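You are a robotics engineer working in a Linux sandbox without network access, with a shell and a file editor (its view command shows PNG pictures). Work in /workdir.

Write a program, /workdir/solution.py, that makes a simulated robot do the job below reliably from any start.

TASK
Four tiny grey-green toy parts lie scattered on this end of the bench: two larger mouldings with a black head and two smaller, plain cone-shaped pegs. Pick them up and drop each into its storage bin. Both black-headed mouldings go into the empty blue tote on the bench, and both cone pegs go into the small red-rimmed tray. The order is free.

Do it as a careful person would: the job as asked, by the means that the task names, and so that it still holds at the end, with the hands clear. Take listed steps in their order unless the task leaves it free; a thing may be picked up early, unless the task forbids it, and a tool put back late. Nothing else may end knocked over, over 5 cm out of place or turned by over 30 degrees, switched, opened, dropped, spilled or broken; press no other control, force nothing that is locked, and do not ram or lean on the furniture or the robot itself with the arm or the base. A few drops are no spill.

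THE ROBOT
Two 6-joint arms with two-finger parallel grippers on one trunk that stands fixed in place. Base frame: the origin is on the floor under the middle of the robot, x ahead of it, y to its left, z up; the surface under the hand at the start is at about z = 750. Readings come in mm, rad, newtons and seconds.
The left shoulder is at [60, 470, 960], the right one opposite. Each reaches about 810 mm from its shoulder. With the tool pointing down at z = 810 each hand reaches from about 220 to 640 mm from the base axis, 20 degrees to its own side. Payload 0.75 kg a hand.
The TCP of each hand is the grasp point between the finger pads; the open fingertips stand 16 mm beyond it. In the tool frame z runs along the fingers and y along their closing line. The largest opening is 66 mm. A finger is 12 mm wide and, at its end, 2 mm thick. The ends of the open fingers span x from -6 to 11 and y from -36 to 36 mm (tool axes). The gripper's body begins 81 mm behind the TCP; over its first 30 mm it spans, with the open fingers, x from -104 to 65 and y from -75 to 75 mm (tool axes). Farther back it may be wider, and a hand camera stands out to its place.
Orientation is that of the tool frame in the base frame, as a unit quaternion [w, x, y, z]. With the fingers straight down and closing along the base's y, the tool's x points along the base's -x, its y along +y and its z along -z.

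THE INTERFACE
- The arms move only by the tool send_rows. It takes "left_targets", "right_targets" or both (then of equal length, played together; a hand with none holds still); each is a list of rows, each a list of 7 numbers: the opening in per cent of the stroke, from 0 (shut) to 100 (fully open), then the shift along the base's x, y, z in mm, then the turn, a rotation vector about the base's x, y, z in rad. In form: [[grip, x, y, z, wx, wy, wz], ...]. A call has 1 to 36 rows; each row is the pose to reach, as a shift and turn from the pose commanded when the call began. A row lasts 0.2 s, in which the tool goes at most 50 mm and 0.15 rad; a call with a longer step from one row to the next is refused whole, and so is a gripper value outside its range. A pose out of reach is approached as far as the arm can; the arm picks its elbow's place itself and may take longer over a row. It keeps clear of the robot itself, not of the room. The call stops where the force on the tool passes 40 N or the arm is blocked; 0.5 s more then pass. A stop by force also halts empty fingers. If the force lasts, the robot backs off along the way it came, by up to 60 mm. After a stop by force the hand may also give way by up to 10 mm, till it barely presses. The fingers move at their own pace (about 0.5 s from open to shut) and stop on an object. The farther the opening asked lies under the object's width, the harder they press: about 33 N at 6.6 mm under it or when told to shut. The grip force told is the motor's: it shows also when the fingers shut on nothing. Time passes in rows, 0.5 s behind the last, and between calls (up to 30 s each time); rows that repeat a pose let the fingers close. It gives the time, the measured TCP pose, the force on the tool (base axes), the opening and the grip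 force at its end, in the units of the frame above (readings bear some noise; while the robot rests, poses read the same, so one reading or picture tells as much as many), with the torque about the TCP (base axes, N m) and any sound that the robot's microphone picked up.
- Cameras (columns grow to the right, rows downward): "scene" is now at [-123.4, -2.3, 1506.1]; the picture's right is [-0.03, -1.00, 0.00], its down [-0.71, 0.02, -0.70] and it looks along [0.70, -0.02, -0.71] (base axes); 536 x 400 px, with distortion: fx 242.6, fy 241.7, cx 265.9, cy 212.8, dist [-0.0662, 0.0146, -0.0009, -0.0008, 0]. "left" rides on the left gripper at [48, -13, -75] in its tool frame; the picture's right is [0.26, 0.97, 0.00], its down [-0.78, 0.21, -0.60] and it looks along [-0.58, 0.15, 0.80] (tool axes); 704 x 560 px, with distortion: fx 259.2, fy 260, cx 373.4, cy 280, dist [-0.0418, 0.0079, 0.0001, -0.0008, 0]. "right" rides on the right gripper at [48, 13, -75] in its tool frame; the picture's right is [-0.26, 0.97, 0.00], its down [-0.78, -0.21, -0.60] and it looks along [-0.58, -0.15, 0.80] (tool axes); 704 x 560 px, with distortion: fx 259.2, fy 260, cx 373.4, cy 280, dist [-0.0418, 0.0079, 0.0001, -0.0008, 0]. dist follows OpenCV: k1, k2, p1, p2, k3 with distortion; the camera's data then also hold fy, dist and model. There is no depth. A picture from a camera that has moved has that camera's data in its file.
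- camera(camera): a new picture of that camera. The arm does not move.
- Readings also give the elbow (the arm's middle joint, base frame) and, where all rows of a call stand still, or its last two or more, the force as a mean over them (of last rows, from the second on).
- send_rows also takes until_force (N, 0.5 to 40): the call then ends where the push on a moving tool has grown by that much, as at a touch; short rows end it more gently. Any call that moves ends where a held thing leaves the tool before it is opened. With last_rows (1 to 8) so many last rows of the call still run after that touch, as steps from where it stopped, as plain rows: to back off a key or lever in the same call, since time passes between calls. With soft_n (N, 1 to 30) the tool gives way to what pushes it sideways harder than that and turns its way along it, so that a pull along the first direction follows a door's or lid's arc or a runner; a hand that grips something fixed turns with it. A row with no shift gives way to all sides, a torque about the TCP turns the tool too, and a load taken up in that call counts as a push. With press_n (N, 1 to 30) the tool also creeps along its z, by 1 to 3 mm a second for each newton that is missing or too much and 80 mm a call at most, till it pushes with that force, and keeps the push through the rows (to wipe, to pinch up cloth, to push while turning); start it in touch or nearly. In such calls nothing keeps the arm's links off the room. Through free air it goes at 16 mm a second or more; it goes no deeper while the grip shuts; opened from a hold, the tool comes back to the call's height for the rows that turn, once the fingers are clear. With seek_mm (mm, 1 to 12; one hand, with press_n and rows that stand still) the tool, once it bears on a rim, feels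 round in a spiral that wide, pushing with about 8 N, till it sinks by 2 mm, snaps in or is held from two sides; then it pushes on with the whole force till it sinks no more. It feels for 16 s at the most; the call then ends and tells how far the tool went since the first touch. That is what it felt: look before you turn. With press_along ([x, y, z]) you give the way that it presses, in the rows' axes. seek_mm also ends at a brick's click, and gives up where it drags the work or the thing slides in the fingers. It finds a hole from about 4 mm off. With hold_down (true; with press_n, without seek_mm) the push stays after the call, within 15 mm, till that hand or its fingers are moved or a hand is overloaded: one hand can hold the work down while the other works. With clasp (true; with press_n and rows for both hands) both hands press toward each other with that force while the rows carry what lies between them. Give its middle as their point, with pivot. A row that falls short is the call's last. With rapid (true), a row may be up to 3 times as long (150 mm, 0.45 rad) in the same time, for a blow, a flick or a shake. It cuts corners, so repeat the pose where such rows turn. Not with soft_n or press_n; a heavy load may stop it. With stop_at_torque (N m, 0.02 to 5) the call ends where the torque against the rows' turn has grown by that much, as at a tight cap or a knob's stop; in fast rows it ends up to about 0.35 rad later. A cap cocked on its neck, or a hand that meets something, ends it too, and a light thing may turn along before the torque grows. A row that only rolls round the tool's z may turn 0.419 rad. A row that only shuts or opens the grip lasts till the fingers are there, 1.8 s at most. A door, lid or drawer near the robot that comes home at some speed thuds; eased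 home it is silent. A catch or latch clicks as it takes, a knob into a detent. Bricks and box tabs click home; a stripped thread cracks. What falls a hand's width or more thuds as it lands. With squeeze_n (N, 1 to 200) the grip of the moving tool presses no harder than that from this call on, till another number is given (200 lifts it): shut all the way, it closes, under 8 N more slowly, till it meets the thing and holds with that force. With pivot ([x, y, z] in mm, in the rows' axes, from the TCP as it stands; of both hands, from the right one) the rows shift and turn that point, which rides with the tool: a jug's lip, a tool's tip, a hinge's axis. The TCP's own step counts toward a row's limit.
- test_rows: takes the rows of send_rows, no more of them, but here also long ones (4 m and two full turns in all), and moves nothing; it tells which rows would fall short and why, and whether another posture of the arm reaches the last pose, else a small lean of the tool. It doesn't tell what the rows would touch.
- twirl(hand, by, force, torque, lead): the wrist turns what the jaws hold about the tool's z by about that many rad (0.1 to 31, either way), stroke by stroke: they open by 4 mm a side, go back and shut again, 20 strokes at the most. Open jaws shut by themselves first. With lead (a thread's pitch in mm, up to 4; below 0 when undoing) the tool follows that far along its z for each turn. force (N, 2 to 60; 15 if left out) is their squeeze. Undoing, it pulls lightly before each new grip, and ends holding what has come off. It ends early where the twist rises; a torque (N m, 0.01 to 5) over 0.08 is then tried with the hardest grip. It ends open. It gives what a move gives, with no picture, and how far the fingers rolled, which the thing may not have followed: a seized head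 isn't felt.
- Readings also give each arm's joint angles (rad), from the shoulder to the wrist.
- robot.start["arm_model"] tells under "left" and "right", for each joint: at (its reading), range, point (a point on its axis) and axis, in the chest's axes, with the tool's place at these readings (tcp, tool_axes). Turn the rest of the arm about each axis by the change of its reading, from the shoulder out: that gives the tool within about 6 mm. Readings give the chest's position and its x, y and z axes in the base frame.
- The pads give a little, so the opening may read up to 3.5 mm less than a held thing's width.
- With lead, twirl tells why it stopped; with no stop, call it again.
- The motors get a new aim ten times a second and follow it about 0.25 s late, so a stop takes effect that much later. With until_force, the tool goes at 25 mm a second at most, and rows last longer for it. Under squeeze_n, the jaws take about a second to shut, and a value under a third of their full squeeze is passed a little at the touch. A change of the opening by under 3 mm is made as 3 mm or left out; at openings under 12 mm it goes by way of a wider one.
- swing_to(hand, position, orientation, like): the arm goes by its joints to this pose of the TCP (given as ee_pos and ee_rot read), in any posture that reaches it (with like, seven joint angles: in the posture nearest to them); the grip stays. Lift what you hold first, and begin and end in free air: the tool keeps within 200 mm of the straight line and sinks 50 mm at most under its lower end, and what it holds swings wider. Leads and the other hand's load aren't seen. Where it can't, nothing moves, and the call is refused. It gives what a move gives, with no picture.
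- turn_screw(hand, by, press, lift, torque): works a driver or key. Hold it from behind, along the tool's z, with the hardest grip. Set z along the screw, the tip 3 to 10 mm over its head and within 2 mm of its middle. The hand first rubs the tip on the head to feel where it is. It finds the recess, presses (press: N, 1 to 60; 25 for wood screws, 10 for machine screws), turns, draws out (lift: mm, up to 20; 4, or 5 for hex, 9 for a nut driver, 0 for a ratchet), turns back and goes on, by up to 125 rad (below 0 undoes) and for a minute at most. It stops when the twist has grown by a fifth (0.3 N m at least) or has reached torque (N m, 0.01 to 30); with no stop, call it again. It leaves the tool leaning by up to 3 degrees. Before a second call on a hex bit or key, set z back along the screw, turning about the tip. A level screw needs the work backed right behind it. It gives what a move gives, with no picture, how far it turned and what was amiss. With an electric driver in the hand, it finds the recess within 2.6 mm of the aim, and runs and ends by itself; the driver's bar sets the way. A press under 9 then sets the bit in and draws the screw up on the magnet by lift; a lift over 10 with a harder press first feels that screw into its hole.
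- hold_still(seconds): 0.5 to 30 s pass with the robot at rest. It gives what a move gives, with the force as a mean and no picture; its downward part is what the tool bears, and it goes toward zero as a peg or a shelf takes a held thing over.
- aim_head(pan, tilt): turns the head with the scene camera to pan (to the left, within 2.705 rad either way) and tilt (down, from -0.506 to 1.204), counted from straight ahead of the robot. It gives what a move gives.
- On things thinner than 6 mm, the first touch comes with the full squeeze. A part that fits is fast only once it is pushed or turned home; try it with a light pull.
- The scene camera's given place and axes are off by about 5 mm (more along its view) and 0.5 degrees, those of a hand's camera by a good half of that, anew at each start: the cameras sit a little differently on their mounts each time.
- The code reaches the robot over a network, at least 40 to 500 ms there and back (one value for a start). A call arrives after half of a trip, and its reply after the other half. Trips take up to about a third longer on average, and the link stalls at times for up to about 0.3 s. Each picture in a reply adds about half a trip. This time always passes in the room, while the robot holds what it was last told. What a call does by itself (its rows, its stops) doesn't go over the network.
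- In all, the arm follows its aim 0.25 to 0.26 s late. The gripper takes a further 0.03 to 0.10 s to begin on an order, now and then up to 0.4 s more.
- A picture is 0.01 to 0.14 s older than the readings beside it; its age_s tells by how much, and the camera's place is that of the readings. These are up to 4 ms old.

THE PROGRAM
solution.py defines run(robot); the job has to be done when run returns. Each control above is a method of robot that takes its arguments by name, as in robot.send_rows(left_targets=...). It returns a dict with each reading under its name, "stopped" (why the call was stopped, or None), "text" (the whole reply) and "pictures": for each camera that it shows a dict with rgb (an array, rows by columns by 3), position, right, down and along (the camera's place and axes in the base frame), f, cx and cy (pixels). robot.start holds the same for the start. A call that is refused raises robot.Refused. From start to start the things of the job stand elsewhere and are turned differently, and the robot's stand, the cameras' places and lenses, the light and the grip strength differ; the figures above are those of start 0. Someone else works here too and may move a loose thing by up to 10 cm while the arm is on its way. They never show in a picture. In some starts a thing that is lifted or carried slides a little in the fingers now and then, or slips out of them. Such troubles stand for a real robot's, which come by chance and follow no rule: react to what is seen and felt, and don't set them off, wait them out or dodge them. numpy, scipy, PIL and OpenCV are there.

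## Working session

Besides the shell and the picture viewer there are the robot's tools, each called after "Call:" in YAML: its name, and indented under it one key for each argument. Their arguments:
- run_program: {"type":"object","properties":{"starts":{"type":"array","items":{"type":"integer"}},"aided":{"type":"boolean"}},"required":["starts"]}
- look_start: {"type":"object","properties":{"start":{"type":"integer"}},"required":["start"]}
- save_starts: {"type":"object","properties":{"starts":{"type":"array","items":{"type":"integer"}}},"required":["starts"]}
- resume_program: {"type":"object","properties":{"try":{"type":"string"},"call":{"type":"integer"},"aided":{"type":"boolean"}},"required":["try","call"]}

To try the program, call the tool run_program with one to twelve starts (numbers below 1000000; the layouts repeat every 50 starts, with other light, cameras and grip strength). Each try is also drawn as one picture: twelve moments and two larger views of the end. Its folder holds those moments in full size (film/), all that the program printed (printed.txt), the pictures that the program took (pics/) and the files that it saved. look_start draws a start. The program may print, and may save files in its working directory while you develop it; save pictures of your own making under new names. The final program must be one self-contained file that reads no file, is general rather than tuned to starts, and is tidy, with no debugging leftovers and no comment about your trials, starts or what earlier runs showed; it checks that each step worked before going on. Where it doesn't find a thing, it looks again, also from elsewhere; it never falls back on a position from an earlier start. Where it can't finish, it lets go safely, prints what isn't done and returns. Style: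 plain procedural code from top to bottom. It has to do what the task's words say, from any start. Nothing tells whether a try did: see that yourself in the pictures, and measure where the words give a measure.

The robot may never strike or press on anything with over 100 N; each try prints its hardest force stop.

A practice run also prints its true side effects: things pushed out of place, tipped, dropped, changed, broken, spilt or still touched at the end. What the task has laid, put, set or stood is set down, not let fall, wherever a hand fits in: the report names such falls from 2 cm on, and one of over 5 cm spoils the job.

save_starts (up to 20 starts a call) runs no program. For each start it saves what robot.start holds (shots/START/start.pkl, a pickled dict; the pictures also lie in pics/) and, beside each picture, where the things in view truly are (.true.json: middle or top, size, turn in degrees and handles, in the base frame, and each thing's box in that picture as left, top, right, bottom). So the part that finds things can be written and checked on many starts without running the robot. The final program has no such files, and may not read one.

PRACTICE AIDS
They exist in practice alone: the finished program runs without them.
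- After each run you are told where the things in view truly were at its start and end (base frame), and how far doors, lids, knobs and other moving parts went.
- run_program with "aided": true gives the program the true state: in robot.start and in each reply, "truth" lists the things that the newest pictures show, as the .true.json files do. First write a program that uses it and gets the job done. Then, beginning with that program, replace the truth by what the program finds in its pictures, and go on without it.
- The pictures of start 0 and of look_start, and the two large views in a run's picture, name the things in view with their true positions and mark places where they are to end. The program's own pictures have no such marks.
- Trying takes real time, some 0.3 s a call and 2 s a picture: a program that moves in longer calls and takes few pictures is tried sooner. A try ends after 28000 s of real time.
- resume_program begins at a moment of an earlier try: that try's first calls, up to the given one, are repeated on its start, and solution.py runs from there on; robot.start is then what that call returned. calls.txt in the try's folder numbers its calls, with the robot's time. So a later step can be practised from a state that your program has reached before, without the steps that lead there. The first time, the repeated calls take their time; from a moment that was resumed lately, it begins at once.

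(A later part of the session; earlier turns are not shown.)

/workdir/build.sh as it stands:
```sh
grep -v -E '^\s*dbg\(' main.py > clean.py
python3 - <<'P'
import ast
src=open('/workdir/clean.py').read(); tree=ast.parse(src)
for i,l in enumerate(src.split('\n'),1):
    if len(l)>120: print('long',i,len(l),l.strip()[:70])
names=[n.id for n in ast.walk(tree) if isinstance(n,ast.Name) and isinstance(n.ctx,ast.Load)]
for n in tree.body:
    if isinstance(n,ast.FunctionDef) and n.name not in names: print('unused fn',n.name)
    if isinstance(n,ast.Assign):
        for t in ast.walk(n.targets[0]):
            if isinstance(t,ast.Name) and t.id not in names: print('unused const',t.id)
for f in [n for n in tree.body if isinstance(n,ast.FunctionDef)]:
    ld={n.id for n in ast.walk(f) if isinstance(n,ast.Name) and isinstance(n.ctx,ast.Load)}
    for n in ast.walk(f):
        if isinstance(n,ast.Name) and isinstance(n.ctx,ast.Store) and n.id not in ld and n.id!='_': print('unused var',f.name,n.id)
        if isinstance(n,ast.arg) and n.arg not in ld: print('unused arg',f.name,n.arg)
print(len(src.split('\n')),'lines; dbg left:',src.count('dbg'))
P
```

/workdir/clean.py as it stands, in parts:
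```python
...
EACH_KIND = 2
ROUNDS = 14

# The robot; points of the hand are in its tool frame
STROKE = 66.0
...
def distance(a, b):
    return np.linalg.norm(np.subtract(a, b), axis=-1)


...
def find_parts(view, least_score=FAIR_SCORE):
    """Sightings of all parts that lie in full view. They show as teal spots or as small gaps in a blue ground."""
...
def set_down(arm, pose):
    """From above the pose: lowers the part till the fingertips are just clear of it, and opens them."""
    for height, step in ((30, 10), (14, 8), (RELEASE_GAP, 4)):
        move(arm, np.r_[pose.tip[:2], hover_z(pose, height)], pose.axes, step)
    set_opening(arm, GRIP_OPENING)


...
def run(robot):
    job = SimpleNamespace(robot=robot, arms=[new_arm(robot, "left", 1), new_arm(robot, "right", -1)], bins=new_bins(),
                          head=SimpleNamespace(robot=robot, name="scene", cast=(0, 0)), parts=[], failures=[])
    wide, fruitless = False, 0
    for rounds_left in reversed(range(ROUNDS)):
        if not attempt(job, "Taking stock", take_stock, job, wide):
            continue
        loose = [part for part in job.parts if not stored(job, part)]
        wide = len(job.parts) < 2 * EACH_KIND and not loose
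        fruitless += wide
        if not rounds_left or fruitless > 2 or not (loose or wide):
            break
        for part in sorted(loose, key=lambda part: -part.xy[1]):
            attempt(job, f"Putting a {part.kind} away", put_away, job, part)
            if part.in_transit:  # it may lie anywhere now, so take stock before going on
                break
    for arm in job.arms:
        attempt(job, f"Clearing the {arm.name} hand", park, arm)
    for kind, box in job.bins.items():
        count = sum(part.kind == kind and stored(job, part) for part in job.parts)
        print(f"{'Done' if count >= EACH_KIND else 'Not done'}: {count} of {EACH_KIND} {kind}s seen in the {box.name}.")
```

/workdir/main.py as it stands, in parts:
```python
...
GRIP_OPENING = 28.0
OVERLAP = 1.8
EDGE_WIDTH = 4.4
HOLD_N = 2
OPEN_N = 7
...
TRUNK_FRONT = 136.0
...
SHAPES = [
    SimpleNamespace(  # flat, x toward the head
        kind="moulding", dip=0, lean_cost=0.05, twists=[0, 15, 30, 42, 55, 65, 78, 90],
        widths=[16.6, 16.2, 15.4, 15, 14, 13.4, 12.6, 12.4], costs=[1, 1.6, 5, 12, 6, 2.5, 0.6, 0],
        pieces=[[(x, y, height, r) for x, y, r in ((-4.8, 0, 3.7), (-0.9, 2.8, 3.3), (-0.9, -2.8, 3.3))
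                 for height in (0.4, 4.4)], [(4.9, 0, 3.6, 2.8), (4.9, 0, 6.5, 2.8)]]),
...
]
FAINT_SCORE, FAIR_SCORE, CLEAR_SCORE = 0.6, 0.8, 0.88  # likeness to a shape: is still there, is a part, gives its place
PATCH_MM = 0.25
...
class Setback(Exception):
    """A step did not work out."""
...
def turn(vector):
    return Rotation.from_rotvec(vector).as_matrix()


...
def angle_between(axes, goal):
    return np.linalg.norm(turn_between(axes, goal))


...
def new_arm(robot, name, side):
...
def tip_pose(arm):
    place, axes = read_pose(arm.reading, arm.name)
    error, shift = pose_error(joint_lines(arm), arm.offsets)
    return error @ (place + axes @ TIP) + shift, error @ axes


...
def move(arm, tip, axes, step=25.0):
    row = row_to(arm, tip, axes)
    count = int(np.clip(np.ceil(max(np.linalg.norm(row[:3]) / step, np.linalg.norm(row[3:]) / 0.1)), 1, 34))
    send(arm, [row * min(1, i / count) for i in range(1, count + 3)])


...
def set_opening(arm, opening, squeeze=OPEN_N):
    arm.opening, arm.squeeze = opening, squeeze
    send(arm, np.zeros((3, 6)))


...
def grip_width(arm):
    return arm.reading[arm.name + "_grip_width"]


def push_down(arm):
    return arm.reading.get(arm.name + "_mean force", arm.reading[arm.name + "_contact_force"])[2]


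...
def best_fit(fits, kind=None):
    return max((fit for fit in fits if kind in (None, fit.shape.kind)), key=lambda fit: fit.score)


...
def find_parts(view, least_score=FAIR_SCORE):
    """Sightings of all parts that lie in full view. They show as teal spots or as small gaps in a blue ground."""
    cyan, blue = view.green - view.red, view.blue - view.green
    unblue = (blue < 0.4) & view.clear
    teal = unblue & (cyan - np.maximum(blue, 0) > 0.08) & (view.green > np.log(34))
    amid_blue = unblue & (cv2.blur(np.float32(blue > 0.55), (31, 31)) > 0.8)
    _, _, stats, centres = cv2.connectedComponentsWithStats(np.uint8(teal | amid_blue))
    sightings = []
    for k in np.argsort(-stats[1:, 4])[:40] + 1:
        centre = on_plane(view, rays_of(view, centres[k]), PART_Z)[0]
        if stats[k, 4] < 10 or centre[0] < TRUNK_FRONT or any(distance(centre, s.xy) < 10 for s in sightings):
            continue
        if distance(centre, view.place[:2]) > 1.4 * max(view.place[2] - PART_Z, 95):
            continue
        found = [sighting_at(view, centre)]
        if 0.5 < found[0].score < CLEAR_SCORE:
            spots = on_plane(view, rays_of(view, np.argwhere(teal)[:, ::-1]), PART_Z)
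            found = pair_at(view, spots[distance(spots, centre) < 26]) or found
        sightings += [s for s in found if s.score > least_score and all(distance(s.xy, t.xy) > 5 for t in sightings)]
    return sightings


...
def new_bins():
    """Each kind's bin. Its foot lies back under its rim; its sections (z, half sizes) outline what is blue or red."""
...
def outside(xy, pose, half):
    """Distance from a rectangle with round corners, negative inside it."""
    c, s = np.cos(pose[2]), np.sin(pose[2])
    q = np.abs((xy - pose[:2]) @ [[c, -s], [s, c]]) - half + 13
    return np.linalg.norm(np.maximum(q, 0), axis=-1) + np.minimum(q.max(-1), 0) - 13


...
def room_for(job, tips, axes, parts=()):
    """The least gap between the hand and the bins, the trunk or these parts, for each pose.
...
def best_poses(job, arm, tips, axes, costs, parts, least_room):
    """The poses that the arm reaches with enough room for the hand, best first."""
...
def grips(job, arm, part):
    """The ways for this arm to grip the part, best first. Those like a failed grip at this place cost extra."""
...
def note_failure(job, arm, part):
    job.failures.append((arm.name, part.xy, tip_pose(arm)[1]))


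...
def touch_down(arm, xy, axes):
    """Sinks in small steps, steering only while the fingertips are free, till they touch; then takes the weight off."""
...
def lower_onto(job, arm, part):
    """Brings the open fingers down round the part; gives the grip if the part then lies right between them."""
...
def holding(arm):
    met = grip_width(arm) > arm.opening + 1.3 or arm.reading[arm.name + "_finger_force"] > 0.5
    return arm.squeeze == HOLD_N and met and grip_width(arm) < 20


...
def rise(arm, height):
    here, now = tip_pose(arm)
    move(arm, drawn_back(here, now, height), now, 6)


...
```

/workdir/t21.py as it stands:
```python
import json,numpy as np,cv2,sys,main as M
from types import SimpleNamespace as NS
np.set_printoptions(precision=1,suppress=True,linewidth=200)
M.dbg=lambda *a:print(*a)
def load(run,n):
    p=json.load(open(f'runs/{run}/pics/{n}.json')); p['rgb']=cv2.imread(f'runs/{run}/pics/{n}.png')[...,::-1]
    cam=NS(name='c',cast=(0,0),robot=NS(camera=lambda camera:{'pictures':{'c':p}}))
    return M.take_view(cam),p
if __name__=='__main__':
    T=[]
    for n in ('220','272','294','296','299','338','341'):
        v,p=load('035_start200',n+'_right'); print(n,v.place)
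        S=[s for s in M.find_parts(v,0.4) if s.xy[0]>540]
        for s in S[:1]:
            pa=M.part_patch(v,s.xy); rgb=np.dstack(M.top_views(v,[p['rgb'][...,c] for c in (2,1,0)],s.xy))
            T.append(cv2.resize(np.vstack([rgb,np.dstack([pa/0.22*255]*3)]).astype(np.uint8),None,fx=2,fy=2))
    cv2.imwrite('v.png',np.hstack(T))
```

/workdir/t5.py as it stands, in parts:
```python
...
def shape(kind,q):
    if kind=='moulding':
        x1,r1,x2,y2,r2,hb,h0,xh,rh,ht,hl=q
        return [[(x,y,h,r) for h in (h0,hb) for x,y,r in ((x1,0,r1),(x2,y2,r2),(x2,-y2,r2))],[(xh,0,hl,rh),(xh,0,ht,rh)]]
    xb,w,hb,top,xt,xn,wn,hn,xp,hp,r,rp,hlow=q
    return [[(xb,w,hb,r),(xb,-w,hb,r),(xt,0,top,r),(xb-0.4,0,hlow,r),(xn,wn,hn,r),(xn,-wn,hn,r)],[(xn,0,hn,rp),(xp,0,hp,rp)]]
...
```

View /workdir/v.png

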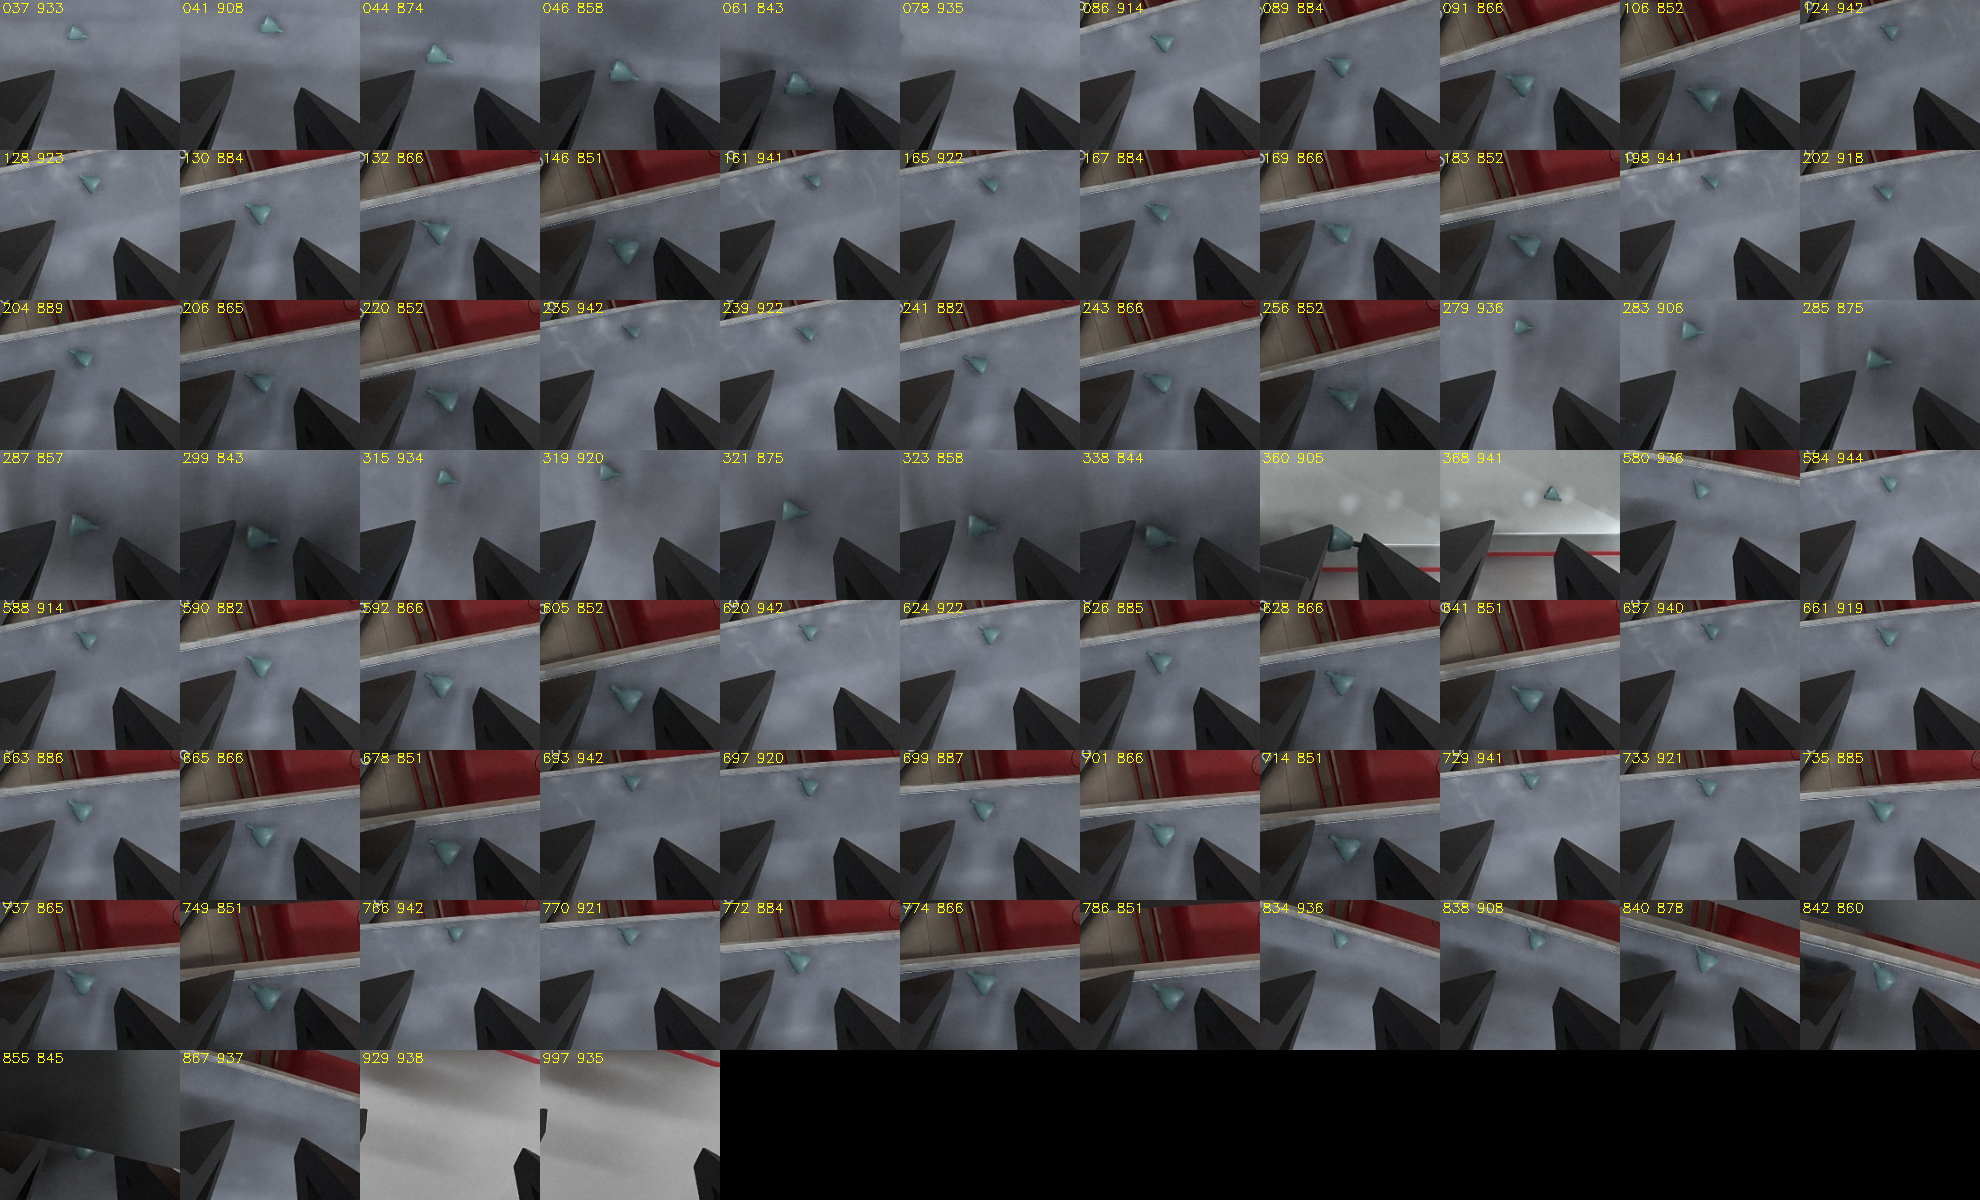

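```bash
cd /workdir; cp main.py main_v22.py; python3 - <<'E'
import glob,re,numpy as np,collections
R=collections.defaultdict(lambda:[0,0])
for f in glob.glob('/workdir/runs/03[1-47]_*/trace.txt'):
    kind=None;tw=None
    for l in open(f):
        w=l.split()
        if len(w)>2 and w[1]=='FETCH': kind=w[2]
        if len(w)>2 and w[1]=='shut': tw=float(w[-1]); want=float(w[4])
        if len(w)>2 and w[1]=='risen' and tw is not None:
            k=(kind,want<8,int(tw//6*6)); R[k][0]+=1; tw=None
for k in sorted(R): print(k,R[k][0],end='; ')
E
echo; grep -n "^def best_poses" -A10 main.py; grep -n "^def grips" -A19 main.py; grep -n "^def close_on" -A46 main.py; grep -n camera runs/042_start409/calls.txt | head -60 | cut -d: -f2 | cut -d' ' -f1 | tr '\n' ' '; echo; ls runs/042_start409/pics | grep png | head -60 | tr '\n' ' '; echo; sed -n 48,66p runs/042_start425/calls.txt | tr '\n' ';'
```

```text
('moulding', False, 0) 7; ('moulding', False, 6) 8; ('moulding', False, 12) 1; ('moulding', False, 24) 1; ('moulding', False, 54) 1; ('moulding', False, 60) 3; ('moulding', False, 72) 3; ('moulding', False, 78) 13; ('moulding', False, 84) 53; ('moulding', False, 90) 14; ('peg', False, 6) 136; ('peg', False, 12) 1; ('peg', False, 18) 2; ('peg', False, 24) 4; ('peg', False, 78) 1; ('peg', True, 0) 2; 
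561:def best_poses(job, arm, tips, axes, costs, parts, least_room):
562-    """The poses that the arm reaches with enough room for the hand, best first."""
563-    tips, axes = np.array(tips), np.array(axes)
564-    room, over, bend = room_for(job, tips, axes, parts), stretch(arm, tips, axes), wrist_bend(arm, tips, axes)
565-    costs = (costs + np.interp(room, [-3, 5, 10, 20], [60, 8, 3, 0]) + np.interp(over, [-25, 0, 25], [0, 1, 5])
566-             + np.interp(bend, [5, 12, 22], [10, 3, 0]))
567-    return [SimpleNamespace(tip=tips[k], axes=axes[k], cost=costs[k], room=room[k])
568-            for k in np.argsort(costs) if room[k] > least_room and over[k] < 25 and bend[k] > 5]
569-
570-
571-def first_in_reach(arm, poses):
580:def grips(job, arm, part):
581-    """The ways for this arm to grip the part, best first. Those like a failed grip at this place cost extra."""
582-    now, fit, middle = tip_pose(arm)[1], best_fit(part.fits, part.kind), -27 * arm.side
583-    shape = fit.shape
584-    failed = [axes for name, xy, axes in job.failures if name == arm.name and distance(xy, part.xy) < 15]
585-    dip = turn(turn([0, 0, np.radians(fit.heading)]) @ [0, np.radians(shape.dip), 0])
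586-    tips, axes, costs = [], [], []
587-    for twist, lean in product(range(-88, 90, 4), (0, 8, 15, 22, 30, 36, -10, -20)):
588-        yaw = middle + (fit.heading + twist - middle) % 180 - 90
589-        if abs(yaw - middle) < 88:
590-            ahead = turn([0, 0, np.radians(yaw)])[:2, 0] * 7 * np.sin(np.radians(lean))
591-            tips.append(np.r_[part.xy + ahead, MAT_Z])
592-            axes.append(dip @ attitude(yaw, lean))
593-            penalty = sum(2 if angle_between(earlier, axes[-1]) < 0.25 else 0.5 for earlier in failed)
594-            costs.append(np.interp(abs(twist), shape.twists, shape.costs) + shape.lean_cost * max(lean, -1.5 * lean)
595-                         + 0.2 * angle_between(now, axes[-1]) + penalty)
596-    return best_poses(job, arm, tips, axes, np.array(costs), [p for p in job.parts if p is not part], -3)
597-
598-
599-def releases(job, arm, part, spots, middle, heights):
918:def close_on(arm, fit):
919-    """Closes gently to just under the part's width, so that a part that slips is not wedged and shot out.
920-
921-    The lower finger of a tipped hand leaves the bench as it closes, so such a hand touches down again on the way.
922-    """
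923-    tip, axes = tip_pose(arm)
924-    twist = abs((np.degrees(np.arctan2(axes[1, 1], axes[0, 1])) - fit.heading + 90) % 180 - 90)
925-    width = np.interp(twist, fit.shape.twists, fit.shape.widths)
926-    if fit.shape.dip:
927-        set_opening(arm, width + 7)
928-        touch_down(arm, tip[:2], axes)
929-    set_opening(arm, width - OVERLAP, HOLD_N)
930-    dbg("shut", grip_width(arm), "want %.1f" % width, push_down(arm), "twist %.0f" % twist)
931-    for _ in range(5):
932-        if grip_width(arm) > width + 1.5:
933-            nudge(arm, 1.5)
934-            dbg("eased", grip_width(arm), push_down(arm))
935-    if fit.shape.kind == "moulding" and grip_width(arm) < arm.opening + 1:
936-        set_opening(arm, EDGE_WIDTH - OVERLAP, HOLD_N)
937-        dbg("eased", grip_width(arm), "further")
938-
939-
940-def rise(arm, height):
941-    here, now = tip_pose(arm)
942-    move(arm, drawn_back(here, now, height), now, 6)
943-
944-
945-def pick_up(job, arm, part):
946-    """Grips and lifts the part. After a miss the hand rises before it opens: a finger may be resting on the part."""
947-    arm.opening = GRIP_OPENING
948-    for _ in range(6):
949-        arm.last_grip = lower_onto(job, arm, part)
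950-        if arm.last_grip:
951-            close_on(arm, best_fit(part.fits, part.kind))
952-            rise(arm, 18)
953-            dbg("risen", grip_width(arm), tip_pose(arm)[0][2])
954-            if holding(arm):
955-                return
956-            set_opening(arm, GRIP_OPENING)
957-        else:
958-            note_failure(job, arm, part)
959-    raise Setback("the fingers get no hold of it")
960-
961-
962-def set_down(arm, pose):
963-    """From above the pose: lowers the part till the fingertips are just clear of it, and opens them."""
964-    for height, step in ((30, 10), (14, 8), (RELEASE_GAP, 4)):
3 5 7 9 11 14 16 18 21 28 29 32 34 36 47 68 70 72 74 76 80 83 86 89 97 98 101 103 105 118 140 142 144 146 148 152 155 158 161 193 194 197 199 201 214 225 226 233 258 259 262 263 266 268 270 282 291 292 299 303 
000_left.png 000_right.png 000_scene.png 004_scene.png 006_left.png 009_left.png 011_left.png 014_left.png 018_right.png 020_right.png 023_right.png 026_right.png 034_left.png 035_scene.png 038_left.png 041_left.png 043_left.png 057_left.png 083_scene.png 085_left.png 088_left.png 090_left.png 093_left.png 098_right.png 101_right.png 105_right.png 108_right.png 118_left.png 119_scene.png 122_left.png 124_left.png 126_left.png 141_left.png 166_scene.png 168_left.png 170_left.png 172_left.png 175_left.png 179_right.png 183_right.png 186_right.png 189_right.png 222_left.png 223_scene.png 226_left.png 228_left.png 230_left.png 244_left.png 256_left.png 257_scene.png 264_left.png 290_right.png 291_scene.png 294_right.png 295_scene.png 298_right.png 300_right.png 302_right.png 315_right.png 324_right.png 
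48 74.0 s send_rows;49 74.3 s camera;50 76.1 s send_rows;51 77.4 s send_rows;52 78.7 s send_rows;53 80.1 s send_rows;54 81.4 s send_rows;55 82.7 s send_rows;56 84.0 s send_rows;57 86.2 s send_rows;58 88.2 s send_rows;59 89.7 s send_rows;60 90.0 s test_rows;61 91.7 s send_rows;62 93.4 s send_rows;63 93.6 s camera;64 94.0 s camera;65 95.2 s test_rows;66 97.4 s send_rows;
```

```bash
cd /workdir; python3 - <<'E'
s=open('main.py').read()
def rep(a,b):
    global s
    assert s.count(a)==1,a
    s=s.replace(a,b)
rep("        if 0.5 < found[0].score < CLEAR_SCORE:\n","        if 0.5 < found[0].score < CLEAR_SCORE and teal.any():\n")
rep("SimpleNamespace(tip=tips[k], axes=axes[k], cost=costs[k], room=room[k])","SimpleNamespace(number=k, tip=tips[k], axes=axes[k], cost=costs[k], room=room[k])")
rep('''    """The ways for this arm to grip the part, best first. Those like a failed grip at this place cost extra."""
''','''    """The ways for this arm to take the part between its fingers, best first.

    Those like a failed grip at this place cost extra. One that is askew, or stops short for a wall's sake, is poor.
    """
''')
rep('''    tips, axes, costs = [], [], []
    for twist, lean in product(range(-88, 90, 4), (0, 8, 15, 22, 30, 36, -10, -20)):
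        yaw = middle + (fit.heading + twist - middle) % 180 - 90
        if abs(yaw - middle) < 88:
            ahead = turn([0, 0, np.radians(yaw)])[:2, 0] * 7 * np.sin(np.radians(lean))
''','''    tips, axes, flaws, costs = [], [], [], []
    for twist, lean, short in product(range(-88, 90, 4), (0, 8, 15, 22, 30, 36, -10, -20), (0, 3.5, 7)):
        yaw = middle + (fit.heading + twist - middle) % 180 - 90
        if abs(yaw - middle) < 88 and (lean > 25 or not short):
            ahead = turn([0, 0, np.radians(yaw)])[:2, 0] * (7 * np.sin(np.radians(lean)) - short)
''')
rep('''            costs.append(np.interp(abs(twist), shape.twists, shape.costs) + shape.lean_cost * max(lean, -1.5 * lean)
                         + 0.2 * angle_between(now, axes[-1]) + penalty)
    return best_poses(job, arm, tips, axes, np.array(costs), [p for p in job.parts if p is not part], -3)
''','''            flaws.append(np.interp(abs(twist), shape.twists, shape.costs) + np.interp(short, [0, 3.5, 7], [0, 35, 50]))
            costs.append(shape.lean_cost * max(lean, -1.5 * lean) + 0.2 * angle_between(now, axes[-1]) + penalty)
    poses = best_poses(job, arm, tips, axes, np.add(flaws, costs), [p for p in job.parts if p is not part], -3)
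    for pose in poses:
        pose.poor = flaws[pose.number] > POOR_COST
    return poses
''')
rep('''def close_on(arm, fit):
''','''def width_between(arm, fit):
    closing = tip_pose(arm)[1][:, 1]
    twist = abs((np.degrees(np.arctan2(closing[1], closing[0])) - fit.heading + 90) % 180 - 90)
    dbg("twist", twist)
    return np.interp(twist, fit.shape.twists, fit.shape.widths)


def close_on(arm, fit):
''')
rep('''    tip, axes = tip_pose(arm)
    twist = abs((np.degrees(np.arctan2(axes[1, 1], axes[0, 1])) - fit.heading + 90) % 180 - 90)
    width = np.interp(twist, fit.shape.twists, fit.shape.widths)
''','''    (tip, axes), width = tip_pose(arm), width_between(arm, fit)
''')
rep(''', push_down(arm), "twist %.0f" % twist)''',''', push_down(arm))''')
rep('''def pick_up(job, arm, part):
    """Grips and lifts the part. After a miss the hand rises before it opens: a finger may be resting on the part."""
    arm.opening = GRIP_OPENING
    for _ in range(6):
        arm.last_grip = lower_onto(job, arm, part)
        if arm.last_grip:
            close_on(arm, best_fit(part.fits, part.kind))
            rise(arm, 18)
            dbg("risen", grip_width(arm), tip_pose(arm)[0][2])
            if holding(arm):
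                return
            set_opening(arm, GRIP_OPENING)
        else:
            note_failure(job, arm, part)
    raise Setback("the fingers get no hold of it")
''','''def crowding(job, xy):
    """Grows as this place nears a bin's wall or the robot's own side of the bench."""
    gaps = [abs(outside(xy, box.pose, box.half)) for box in job.bins.values()] + [xy[0] - TRUNK_FRONT - 70]
    return np.exp(-np.array(gaps) / 40).sum()


def slide(job, arm, part):
    """Pushes the part, loose between the fingers and roughly along their closing line, to where it has more room."""
    (tip, axes), others = tip_pose(arm), [p for p in job.parts if p is not part]
    closing = axes[:, 1] * [1, 1, 0] / np.linalg.norm(axes[:2, 1])
    ways = [tip + np.outer([1 / 3, 2 / 3, 1], turn([0, 0, skew]) @ closing * length)
            for skew, length in product((0, -0.35, 0.35), (48, -48, 24, -24))]
    least_room = min(room_for(job, tip, axes, others), 8) - 1.5
    ways = [way for way in ways if room_for(job, way, np.array([axes] * 3), others).min() > least_room]
    if not ways:
        raise Setback("there is no room to grip it or to slide it")
    way = min(ways, key=lambda way: crowding(job, way[-1, :2]))
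    dbg("slide", tip, way[-1], least_room, len(ways))
    set_opening(arm, width_between(arm, best_fit(part.fits, part.kind)) + 7)
    touch_down(arm, tip[:2], axes)
    z = tip_pose(arm)[0][2]
    for x, y, _ in way:
        move(arm, np.array([x, y, z - 0.5]), axes, 4)
        dbg("slid", tip_pose(arm)[0], z, push_down(arm))
    part.xy = part.xy + (way[-1] - tip)[:2]


def pick_up(job, arm, part):
    """Grips and lifts the part; where it offers only a poor grip, slides it elsewhere first.

    After a miss the hand rises before it opens: a finger may be resting on the part.
    """
    arm.opening = GRIP_OPENING
    for _ in range(6):
        arm.last_grip = lower_onto(job, arm, part)
        if not arm.last_grip:
            note_failure(job, arm, part)
            continue
        if arm.last_grip.poor:
            slide(job, arm, part)
        else:
            close_on(arm, best_fit(part.fits, part.kind))
        rise(arm, 18)
        dbg("risen", grip_width(arm), tip_pose(arm)[0][2])
        if holding(arm):
            return
        set_opening(arm, GRIP_OPENING)
    raise Setback("the fingers get no hold of it")
''')
rep("EDGE_WIDTH = 4.4\n","EDGE_WIDTH = 4.4\n")
rep("FAINT_SCORE, FAIR_SCORE, CLEAR_SCORE =","POOR_COST = 8\nFAINT_SCORE, FAIR_SCORE, CLEAR_SCORE =")
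open('main.py','w').write(s)
E
bash build.sh; grep -n "def lower_onto" -A24 main.py | head -5
cat > t33.py <<'E'
import pickle,numpy as np,cv2,main as M,time
from types import SimpleNamespace as NS
M.dbg=lambda *a:None
np.set_printoptions(precision=1,suppress=True)
log=pickle.load(open('runs/037_start200/log.pkl','rb'))
rb=NS(start=log[0][2])
job=NS(arms=[M.new_arm(rb,'left',1),M.new_arm(rb,'right',-1)],bins=M.new_bins(),parts=[],failures=[])
def t(tote,tray,xy,heads,k=1):
    job.bins['moulding'].pose=np.r_[tote,0.]; job.bins['peg'].pose=np.r_[tray,0.]
    for h in heads:
        p=NS(xy=np.array(xy,float),kind=M.SHAPES[k].kind,fits=[NS(shape=M.SHAPES[k],score=1,heading=h)]); job.parts=[p]
        for a in job.arms:
            t0=time.time(); g=M.grips(job,a,p)
            if g:
                g=g[0]; z=g.axes[:,2]; print(xy,h,a.name,'tip',g.tip[:2]-xy,'yaw %.0f lean %.0f'%(np.degrees(np.arctan2(g.axes[1,1],g.axes[0,1]))-90,np.degrees(np.arccos(-z[2]))),'cost %.0f room %.0f'%(g.cost,g.room),'POOR' if g.poor else '','%.2fs'%(time.time()-t0))
t((476,-29),(451,262),(394,204),(175,130,90))
t((476,-29),(451,262),(397,204),(175,90))
t((476,-29),(451,262),(384,250),(175,130,90))
t((476,-29),(451,262),(370,250),(175,130,90))
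t((476,-79),(451,212),(232,235),(200,215,235))
t((526,-79),(501,212),(417,101),(352,),0)
t((576,-129),(551,162),(442,-90),(97,),0)
E
python3 t33.py; cat main.py rec.py shim.py > solution.py
```

```text
unused fn run
1090 lines; dbg left: 0
888:def lower_onto(job, arm, part):
889-    """Brings the open fingers down round the part; gives the grip if the part then lies right between them."""
890-    grip, sighting = line_up(job, arm, part)
891-    if stored(job, part):
892-        raise Setback("it already lies in its bin")
(394, 204) 175 left tip [-3.5 -0.3] yaw 5 lean 36 cost 129 room 1 POOR 0.07s
(394, 204) 130 left tip [-3.5 -0.5] yaw 8 lean 34 cost 130 room -0 POOR 0.07s
(394, 204) 90 left tip [-3.5 -0.2] yaw 4 lean 30 cost 113 room 0 POOR 0.07s
(397, 204) 175 left tip [-3.5 -0.3] yaw 5 lean 36 cost 149 room -2 POOR 0.06s
(397, 204) 90 left tip [-3.5 -0.2] yaw 4 lean 30 cost 132 room -3 POOR 0.07s
(384, 250) 175 left tip [1.8 0. ] yaw 1 lean 21 cost 46 room 4 POOR 0.07s
(384, 250) 130 left tip [1.8 0. ] yaw -0 lean 20 cost 47 room 4 POOR 0.07s
(384, 250) 90 left tip [2.6 0. ] yaw 0 lean 23 cost 36 room 4  0.07s
(370, 250) 175 left tip [0. 0.] yaw -91 lean 6 cost 11 room 5  0.07s
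(370, 250) 130 left tip [0.8 0.5] yaw 32 lean 11 cost 12 room 6  0.07s
(370, 250) 90 left tip [0. 0.] yaw 8 lean 6 cost 5 room 8  0.07s
(232, 235) 200 left tip [-1.1  2.1] yaw -62 lean 20 cost 22 room 6  0.07s
(232, 235) 215 left tip [-1.6  1.8] yaw -47 lean 20 cost 17 room 13  0.07s
(232, 235) 235 left tip [-1.1  0.6] yaw -27 lean 11 cost 9 room 15  0.07s
(417, 101) 352 left tip [ 3.4 -0.6] yaw -10 lean 30 cost 3 room 16  0.07s
(417, 101) 352 right tip [3.7 1.8] yaw 26 lean 36 cost 42 room 2  0.06s
(442, -90) 97 left tip [ 2.5 -3.3] yaw -53 lean 36 cost 11 room 11  0.06s
(442, -90) 97 right tip [ 1.8 -0. ] yaw -1 lean 15 cost 2 room 20  0.06s
```

```bash
cd /workdir; cat > t34.py <<'E'
import numpy as np,json,main as M
from t21 import load
M.dbg=lambda *a:None
run='042_start425'
v0,p0=load(run,'000_left')
mount=np.array([[0.26,0.97,0],[-0.78,0.21,-0.6],[-0.58,0.15,0.8]]).T
for n in ('061','106','146','183','220','256','299','338','605','641','678','714','749','786','842'):
    v,p=load(run,n+'_left'); A=v.axes@np.linalg.inv(mount); z=A[:,2]; y=A[:,1]
    yaw=np.degrees(np.arctan2(y[1],y[0]))-90; f=np.array([np.cos(np.radians(yaw)),np.sin(np.radians(yaw))])
    tip=v.place+A@(M.TIP-[48,-13,-75])
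    S=[s for s in M.find_parts(v,0.6) if M.distance(s.xy,tip[:2])<30]
    s=S[0] if S else None
    if s:
        fit=M.best_fit(s.fits,'peg'); tw=(yaw+90-fit.heading+90)%180-90
        print(n,'tip',tip,'yaw %.0f lean %.0f roll %.0f'%(yaw,np.degrees(np.arcsin(z[:2]@f)),np.degrees(np.arcsin(y[2]))),'peg',s.xy,fit.heading,[round(f.score,2) for f in s.fits],'twist %.0f'%tw,'off',A.T@np.r_[s.xy-tip[:2],0])
E
python3 t34.py
```

```text
061 tip [258.9 251.9 752.3] yaw -20 lean 1 roll -5 peg [258.3 251. ] 64 [0.72, 0.96, 0.86] twist 6 off [ 0.3 -1.1  0.1]
106 tip [221.1 266.3 754. ] yaw -37 lean -18 roll 6 peg [222.8 262.4] 218 [0.77, 0.96, 0.85] twist 15 off [-3.4 -2.1 -1.4]
146 tip [218.9 266.  753.5] yaw -33 lean -18 roll 6 peg [221.2 261.5] 220 [0.77, 0.96, 0.86] twist 17 off [-4.1 -2.4 -1.6]
183 tip [218.9 266.9 753.9] yaw -31 lean -18 roll 6 peg [220.2 263.9] 226 [0.73, 0.91, 0.91] twist 13 off [-2.4 -1.9 -1. ]
220 tip [217.2 267.6 753.8] yaw -32 lean -18 roll 6 peg [219.7 263.6] 228 [0.72, 0.91, 0.9] twist 10 off [-3.9 -2.1 -1.5]
256 tip [217.1 267.2 753.8] yaw -34 lean -19 roll 6 peg [219.2 263.3] 226 [0.72, 0.91, 0.9] twist 10 off [-3.6 -2.  -1.5]
299 tip [275.7 174.9 752.2] yaw -105 lean 0 roll -5 peg [274.5 175.2] 352 [0.7, 0.95, 0.88] twist -7 off [-0.  -1.2  0.1]
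338 tip [278.3 170.5 752.1] yaw -116 lean 0 roll -5 peg [276.7 171.5] 344 [0.72, 0.95, 0.9] twist -10 off [ 0.2 -1.8  0.1]
605 tip [216.5 265.6 753.6] yaw -32 lean -17 roll 5 peg [218.6 262.6] 218 [0.76, 0.96, 0.85] twist 20 off [-3.2 -1.5 -1.1]
641 tip [215.4 263.9 753.4] yaw -30 lean -17 roll 5 peg [217.6 261.3] 220 [0.77, 0.96, 0.85] twist 20 off [-3.  -1.1 -1. ]
678 tip [212.4 265.1 753.1] yaw -28 lean -17 roll 5 peg [215.5 261.4] 222 [0.77, 0.96, 0.85] twist 20 off [-4.2 -1.8 -1.5]
714 tip [212.7 264.9 753.4] yaw -26 lean -17 roll 5 peg [214.5 261.8] 222 [0.77, 0.96, 0.84] twist 22 off [-2.8 -2.1 -1.1]
749 tip [210.7 264.  753.4] yaw -26 lean -17 roll 5 peg [212.4 260.8] 224 [0.76, 0.96, 0.86] twist 20 off [-2.8 -2.1 -1.1]
786 tip [210.  263.9 753.3] yaw -26 lean -17 roll 5 peg [211.8 261.9] 222 [0.76, 0.96, 0.85] twist 22 off [-2.4 -1.  -0.8]
842 tip [211.2 261.9 767.9] yaw -6 lean -4 roll 4 peg [211.2 260.4] 224 [0.8, 0.97, 0.86] twist 40 off [-0.2 -1.5 -0.1]
```

Call:
resume_program:
  try: "042_start409"
  call: 140

```text
start 409: the program ran to its end; ended at 1373 s after 902 calls; force stops 0; side effects: none; picture: runs/043_start409/film.png
truly, at the start (base frame, mm): black-headed moulding middle [263.0, 76.0, 757.0], turned -79.0 degrees; empty blue tote middle [476.0, -29.0, 786.0], turned -90.0 degrees; black-headed moulding middle [252.0, -84.0, 757.0], turned 87.0 degrees; cone peg middle [273.0, 230.0, 755.0], turned -90.0 degrees; small red tray middle [451.0, 262.0, 763.0], turned -90.0 degrees; cone peg middle [258.0, 304.0, 755.0], turned -20.0 degrees; red stop button of the right fume booth middle [408.0, 598.0, 985.0], slid to -0.0 (shut 0.0, open 4.0); green start button of the right fume booth middle [408.0, 604.0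, 898.0], slid to -0.0 (shut 0.0, open 4.0); fan speed knob of the right fume booth middle [405.0, 598.0, 820.0], turned to 0.0 degrees (shut 0.0, open 120.0)
truly, at the end (base frame, mm): black-headed moulding middle [457.0, 44.0, 760.0], turned -6.0 degrees; empty blue tote middle [476.0, -29.0, 786.0], turned -90.0 degrees; cone peg middle [394.0, 204.0, 756.0], turned 175.0 degrees; small red tray middle [452.0, 263.0, 763.0], turned -90.0 degrees; cone peg middle [445.0, 214.0, 758.0], turned 45.0 degrees; fan speed knob of the right fume booth middle [405.0, 598.0, 820.0], turned to 0.0 degrees (shut 0.0, open 120.0)
truly, parts that move: red stop button of the right fume booth slides from 0 (shut) to 4 (open) mm: -0 at the start, -0 to -0 on the way, -0 at the end; green start button of the right fume booth slides from 0 (shut) to 4 (open) mm: -0 at the start, -0 to -0 on the way, -0 at the end; fan speed knob of the right fume booth turns from 0 (shut) to 120 (open) degrees: 0 at the start, 0 to 0 on the way, 0 at the end
Putting a peg away: it is no longer where it was
Putting a peg away: the fingers get no hold of it
Putting a peg away: it is no longer where it was
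Traceback (most recent call last):
  File "solution.py", line 1145, in run
    _inner(rec)
    ~~~~~~^^^^^
  File "solution.py", line 1103, in run
    attempt(job, f"Putting a {part.kind} away", put_away, job, part)
    ~~~~~~~^^^^^^^^^^^^^^^^^^^^^^^^^^^^^^^^^^^^^^^^^^^^^^^^^^^^^^^^^
  File "solution.py", line 1083, in attempt
    step(*arguments)
    ~~~~^^^^^^^^^^^^
  File "solution.py", line 1069, in put_away
    pick_up(job, arm, part)
    ~~~~~~~^^^^^^^^^^^^^^^^
  File "solution.py", line 991, in pick_up
    arm.last_grip = lower_onto(job, arm, part)
                    ~~~~~~~~~~^^^^^^^^^^^^^^^^
  File "solution.py", line 905, in lower_onto
    touch_down(arm, part.xy + aim, grip.axes)
    ~~~~~~~~~~^^^^^^^^^^^^^^^^^^^^^^^^^^^^^^^
  File "solution.py", line 866, in touch_down
    move(arm, np.r_[xy, z - 2], axes)
    ~~~~^^^^^^^^^^^^^^^^^^^^^^^^^^^^^
  File "solution.py", line 177, in move
    send(arm, [row * min(1, i / count) for i in range(1, count + 3)])
    ~~~~^^^^^^^^^^^^^^^^^^^^^^^^^^^^^^^^^^^^^^^^^^^^^^^^^^^^^^^^^^^^^
  File "solution.py", line 169, in send
    arm.reading = arm.robot.send_rows(**targets(arm, rows), squeeze_n=arm.squeeze)
                  ~~~~~~~~~~~~~~~~~~~^^^^^^^^^^^^^^^^^^^^^^^^^^^^^^^^^^^^^^^^^^^^^
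  File "solution.py", line 1124, in g
    if len(s.log) > 900: raise RuntimeError('cap')
                         ^^^^^^^^^^^^^^^^^^^^^^^^^
RuntimeError: cap
```

```bash
cd /workdir; python3 brief.py runs/043_start409 | cut -c1-420; grep -E "slid|grip \[|between" runs/043_start409/trace.txt | head -24 | cut -c1-130
```

```text
== runs/043_start409
PART23 p(441,212)-0.18* p(391,202)-0.07 m(266,73)0.05 m(254,-86)0.11
27 p L | (386,202) y-6 l32 bT(0.86) 1.2,1.4 z768.6 | (387,203) y-6 l32 bT(0.85) -0.1,0.8 z756.7 r19.3 | (386,203) y-4 l32 | (386,203) y-6 l32 bT(0.85) -0.3,-0.7 z756.7 r19.6 | (386,203) y-6 l31 | (386,203) y-6 l32 bT(0.85) -0.2,-0.0 z756.9 r19.0 | (386,203) y-6 l31 | (386,204) y-4 l32 bT(0.85) 0.4,0.5 z756.8 r19.3 !!Putting a peg away: it is no longer where it was
271 m L | (260,76) y-78 l-0 bT(0.98) 0.1,-0.2 z752.2 shut 12.3/12.4 r12.6 END rel z777 w12.6
332 m R | (255,-85) y82 l-0 | (254,-85) y98 l8 | (253,-87) y78 l-0 bT(0.96) 0.2,0.1 z752.0 shut 12.3/12.6 r12.3 END rel z770 w12.0
PART415 p(442,212)-0.19* p(390,202)-0.08 m(458,48)0.12* m(441,-101)0.13*
419 p L | (387,204) y-4 l32 bT(0.83) 0.3,0.0 z756.9 r19.0 | (386,203) y-4 l31 | (387,203) y-4 l32 bT(0.84) -0.7,-0.6 z757.1 r20.2 | (386,203) y-4 l31 | (387,203) y-6 l32 bT(0.85) 1.0,0.5 z756.9 r20.2 | (386,204) y-6 l31 | (387,203) y-6 l32 bT(0.86) -0.3,0.4 z757.0 r20.2 | (386,203) y-4 l31 | (387,203) y-6 l32 bT(0.85) -0.1,0.8 z756.9 r19.0 | (386,203) y-4 l31 | (387,203) y-6 l32 bT(0.84) -0.1,-0.1 z757.3 r19.3 !!Putt
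PART711 p(442,212)-0.19* p(390,202)-0.09 m(458,48)0.11* m(441,-101)0.13*
715 p L | (386,203) y-4 l32 bT(0.85) 0.4,-0.9 z756.9 r19.0 | (386,203) y-6 l31 | (387,203) y-4 l32 bT(0.85) 0.0,-0.7 z757.2 r19.3 !!Putting a peg away: it is no longer where it was
PART830 p(442,212)-0.19* p(390,203)-0.10 m(458,49)0.12* m(440,-100)0.12*
834 p L | (387,203) y-6 l32 bT(0.86) -0.4,-0.2 z756.7 r19.3 | (386,203) y-4 l31 | (386,203) y-6 l32 900 Traceback (most recent call last): if len(s.log) > 900: raise RuntimeError('cap') RuntimeError: cap
 32 grip [386.5 202.3 753. ] [ -5.6 -32.    7. ] cost 131.9 room -2
 50 between True 1.2 1.4 z 768.6
 57 grip [386.7 202.7 753. ] [ -5.6 -32.    7. ] cost 128.5 room -2
 79 between True -0.1 0.8 z 756.7
 79 slide [386.4 202.5 756.7] [371.7 248.2 756.7] -4.299722925044745 8
 89 slid [382.3 212.9 756.7] 756.3378917088819 -3.33
 90 slid [376.7 232.3 756.4] 756.3378917088819 -3.34
 91 slid [372.2 248.2 756.7] 756.3378917088819 -4.19
 99 grip [386.1 203.3 753. ] [ -3.6 -31.5   7.1] cost 103.0 room 2
104 grip [386.5 203.4 753. ] [ -5.6 -32.    7. ] cost 127.1 room -1
125 between True -0.3 -0.7 z 756.7
125 slide [386.2 203.7 756.7] [371.2 249.3 756.7] -3.9805774770171016 8
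134 slid [381.8 214.2 756.5] 756.5383705396533 -3.53
135 slid [375.9 233.7 756.5] 756.5383705396533 -4.25
136 slid [372.  249.8 756.7] 756.5383705396533 -4.74
144 grip [385.9 202.9 753. ] [ -5.7 -30.7   7.3] cost 99.6 room 1
149 grip [386.3 202.7 753. ] [ -5.6 -32.    7. ] cost 124.4 room -1
171 between True -0.2 -0.0 z 756.9
171 slide [386.2 203.4 756.9] [371.4 249.  756.9] -4.007819580194864 8
181 slid [382.4 214.4 756.8] 756.8534504870421 -3.73
182 slid [375.9 231.7 756.6] 756.8534504870421 -3.18
183 slid [371.9 250.5 756.7] 756.8534504870421 -3.99
191 grip [385.9 203.4 753. ] [ -5.7 -31.1   7.2] cost 102.2 room 1
196 grip [386.5 203.6 753. ] [ -3.5 -32.4   6.8] cost 127.1 room -1
```

```bash
cd /workdir; cp main.py main_v23.py; python3 - <<'E'
new=open('main_v23.py').read(); s=open('main_v22.py').read()
def cut(t,a,b): return t[t.index(a):t.index(b)]
def rep(a,b):
    global s
    assert s.count(a)==1,a
    s=s.replace(a,b)
rep("        if 0.5 < found[0].score < CLEAR_SCORE:\n","        if 0.5 < found[0].score < CLEAR_SCORE and teal.any():\n")
rep(cut(s,"def close_on(","def pick_up("),cut(new,"def width_between(","def pick_up("))
rep(cut(s,"def pick_up(","def set_down("),'''def pick_up(job, arm, part):
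    """Grips and lifts the part. Where an awkward grip has missed twice, the part is slid elsewhere first.

    After a miss the hand rises before it opens: a finger may be resting on the part.
    """
    arm.opening, misses = GRIP_OPENING, 0
    for _ in range(min(6, job.descents_left)):
        job.descents_left -= 1
        arm.last_grip = lower_onto(job, arm, part)
        if not arm.last_grip:
            note_failure(job, arm, part)
            continue
        if misses > 1 and arm.last_grip.cost > AWKWARD_COST:
            slide(job, arm, part)
            misses = 0
        else:
            close_on(arm, best_fit(part.fits, part.kind))
            misses += 1
        rise(arm, 18)
        dbg("risen", grip_width(arm), tip_pose(arm)[0][2])
        if holding(arm):
            return
        set_opening(arm, GRIP_OPENING)
    raise Setback("the fingers get no hold of it")


''')
rep("ROUNDS = 14\n","ROUNDS = 14\nDESCENTS = 20\n")
rep("FAINT_SCORE, FAIR_SCORE, CLEAR_SCORE =","AWKWARD_COST = 8\nFAINT_SCORE, FAIR_SCORE, CLEAR_SCORE =")
rep('''parts=[], failures=[])
''','''parts=[], failures=[],
                          descents_left=DESCENTS)
''')
rep("        if not rounds_left or fruitless > 2 or not (loose or wide):","        if not rounds_left or fruitless > 2 or not (wide or loose and job.descents_left):")
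open('main.py','w').write(s)
E
bash build.sh; cp clean.py solution.py; cp clean.py final_v24.py; diff final_v22.py solution.py | head -130; python3 -c "
import solution as M,glob,numpy as np,t21
M.dbg=None
f=sorted(glob.glob('runs/042_start409/pics/*_[lr]*t.png'),key=lambda f:f.split('/')[-1])[-4:]
for g in f: print(len(M.find_parts(t21.load('042_start409',g.split('/')[-1][:-4])[0])))"
```

```text
unused fn run
1089 lines; dbg left: 0
25a26
> DESCENTS = 20
61a63
> AWKWARD_COST = 8
413c415
<         if 0.5 < found[0].score < CLEAR_SCORE:
---
>         if 0.5 < found[0].score < CLEAR_SCORE and teal.any():
907a910,915
> def width_between(arm, fit):
>     closing = tip_pose(arm)[1][:, 1]
>     twist = abs((np.degrees(np.arctan2(closing[1], closing[0])) - fit.heading + 90) % 180 - 90)
>     return np.interp(twist, fit.shape.twists, fit.shape.widths)
> 
> 
913,915c921
<     tip, axes = tip_pose(arm)
<     twist = abs((np.degrees(np.arctan2(axes[1, 1], axes[0, 1])) - fit.heading + 90) % 180 - 90)
<     width = np.interp(twist, fit.shape.twists, fit.shape.widths)
---
>     (tip, axes), width = tip_pose(arm), width_between(arm, fit)
931a938,962
> def crowding(job, xy):
>     """Grows as this place nears a bin's wall or the robot's own side of the bench."""
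>     gaps = [abs(outside(xy, box.pose, box.half)) for box in job.bins.values()] + [xy[0] - TRUNK_FRONT - 70]
>     return np.exp(-np.array(gaps) / 40).sum()
> 
> 
> def slide(job, arm, part):
>     """Pushes the part, loose between the fingers and roughly along their closing line, to where it has more room."""
>     (tip, axes), others = tip_pose(arm), [p for p in job.parts if p is not part]
>     closing = axes[:, 1] * [1, 1, 0] / np.linalg.norm(axes[:2, 1])
>     ways = [tip + np.outer([1 / 3, 2 / 3, 1], turn([0, 0, skew]) @ closing * length)
>             for skew, length in product((0, -0.35, 0.35), (48, -48, 24, -24))]
>     least_room = min(room_for(job, tip, axes, others), 8) - 1.5
>     ways = [way for way in ways if room_for(job, way, np.array([axes] * 3), others).min() > least_room]
>     if not ways:
>         raise Setback("there is no room to grip it or to slide it")
>     way = min(ways, key=lambda way: crowding(job, way[-1, :2]))
>     set_opening(arm, width_between(arm, best_fit(part.fits, part.kind)) + 7)
>     touch_down(arm, tip[:2], axes)
>     z = tip_pose(arm)[0][2]
>     for x, y, _ in way:
>         move(arm, np.array([x, y, z - 0.5]), axes, 4)
>     part.xy = part.xy + (way[-1] - tip)[:2]
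> 
> 
933,935c964,970
<     """Grips and lifts the part. After a miss the hand rises before it opens: a finger may be resting on the part."""
<     arm.opening = GRIP_OPENING
<     for _ in range(6):
---
>     """Grips and lifts the part. Where an awkward grip has missed twice, the part is slid elsewhere first.
> 
>     After a miss the hand rises before it opens: a finger may be resting on the part.
>     """
>     arm.opening, misses = GRIP_OPENING, 0
>     for _ in range(min(6, job.descents_left)):
>         job.descents_left -= 1
937,943c972
<         if arm.last_grip:
<             close_on(arm, best_fit(part.fits, part.kind))
<             rise(arm, 18)
<             if holding(arm):
<                 return
<             set_opening(arm, GRIP_OPENING)
<         else:
---
>         if not arm.last_grip:
944a974,984
>             continue
>         if misses > 1 and arm.last_grip.cost > AWKWARD_COST:
>             slide(job, arm, part)
>             misses = 0
>         else:
>             close_on(arm, best_fit(part.fits, part.kind))
>             misses += 1
>         rise(arm, 18)
>         if holding(arm):
>             return
>         set_opening(arm, GRIP_OPENING)
1029c1069,1070
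<                           head=SimpleNamespace(robot=robot, name="scene", cast=(0, 0)), parts=[], failures=[])
---
>                           head=SimpleNamespace(robot=robot, name="scene", cast=(0, 0)), parts=[], failures=[],
>                           descents_left=DESCENTS)
1037c1078
<         if not rounds_left or fruitless > 2 or not (loose or wide):
---
>         if not rounds_left or fruitless > 2 or not (wide or loose and job.descents_left):
3
2
1
2
```

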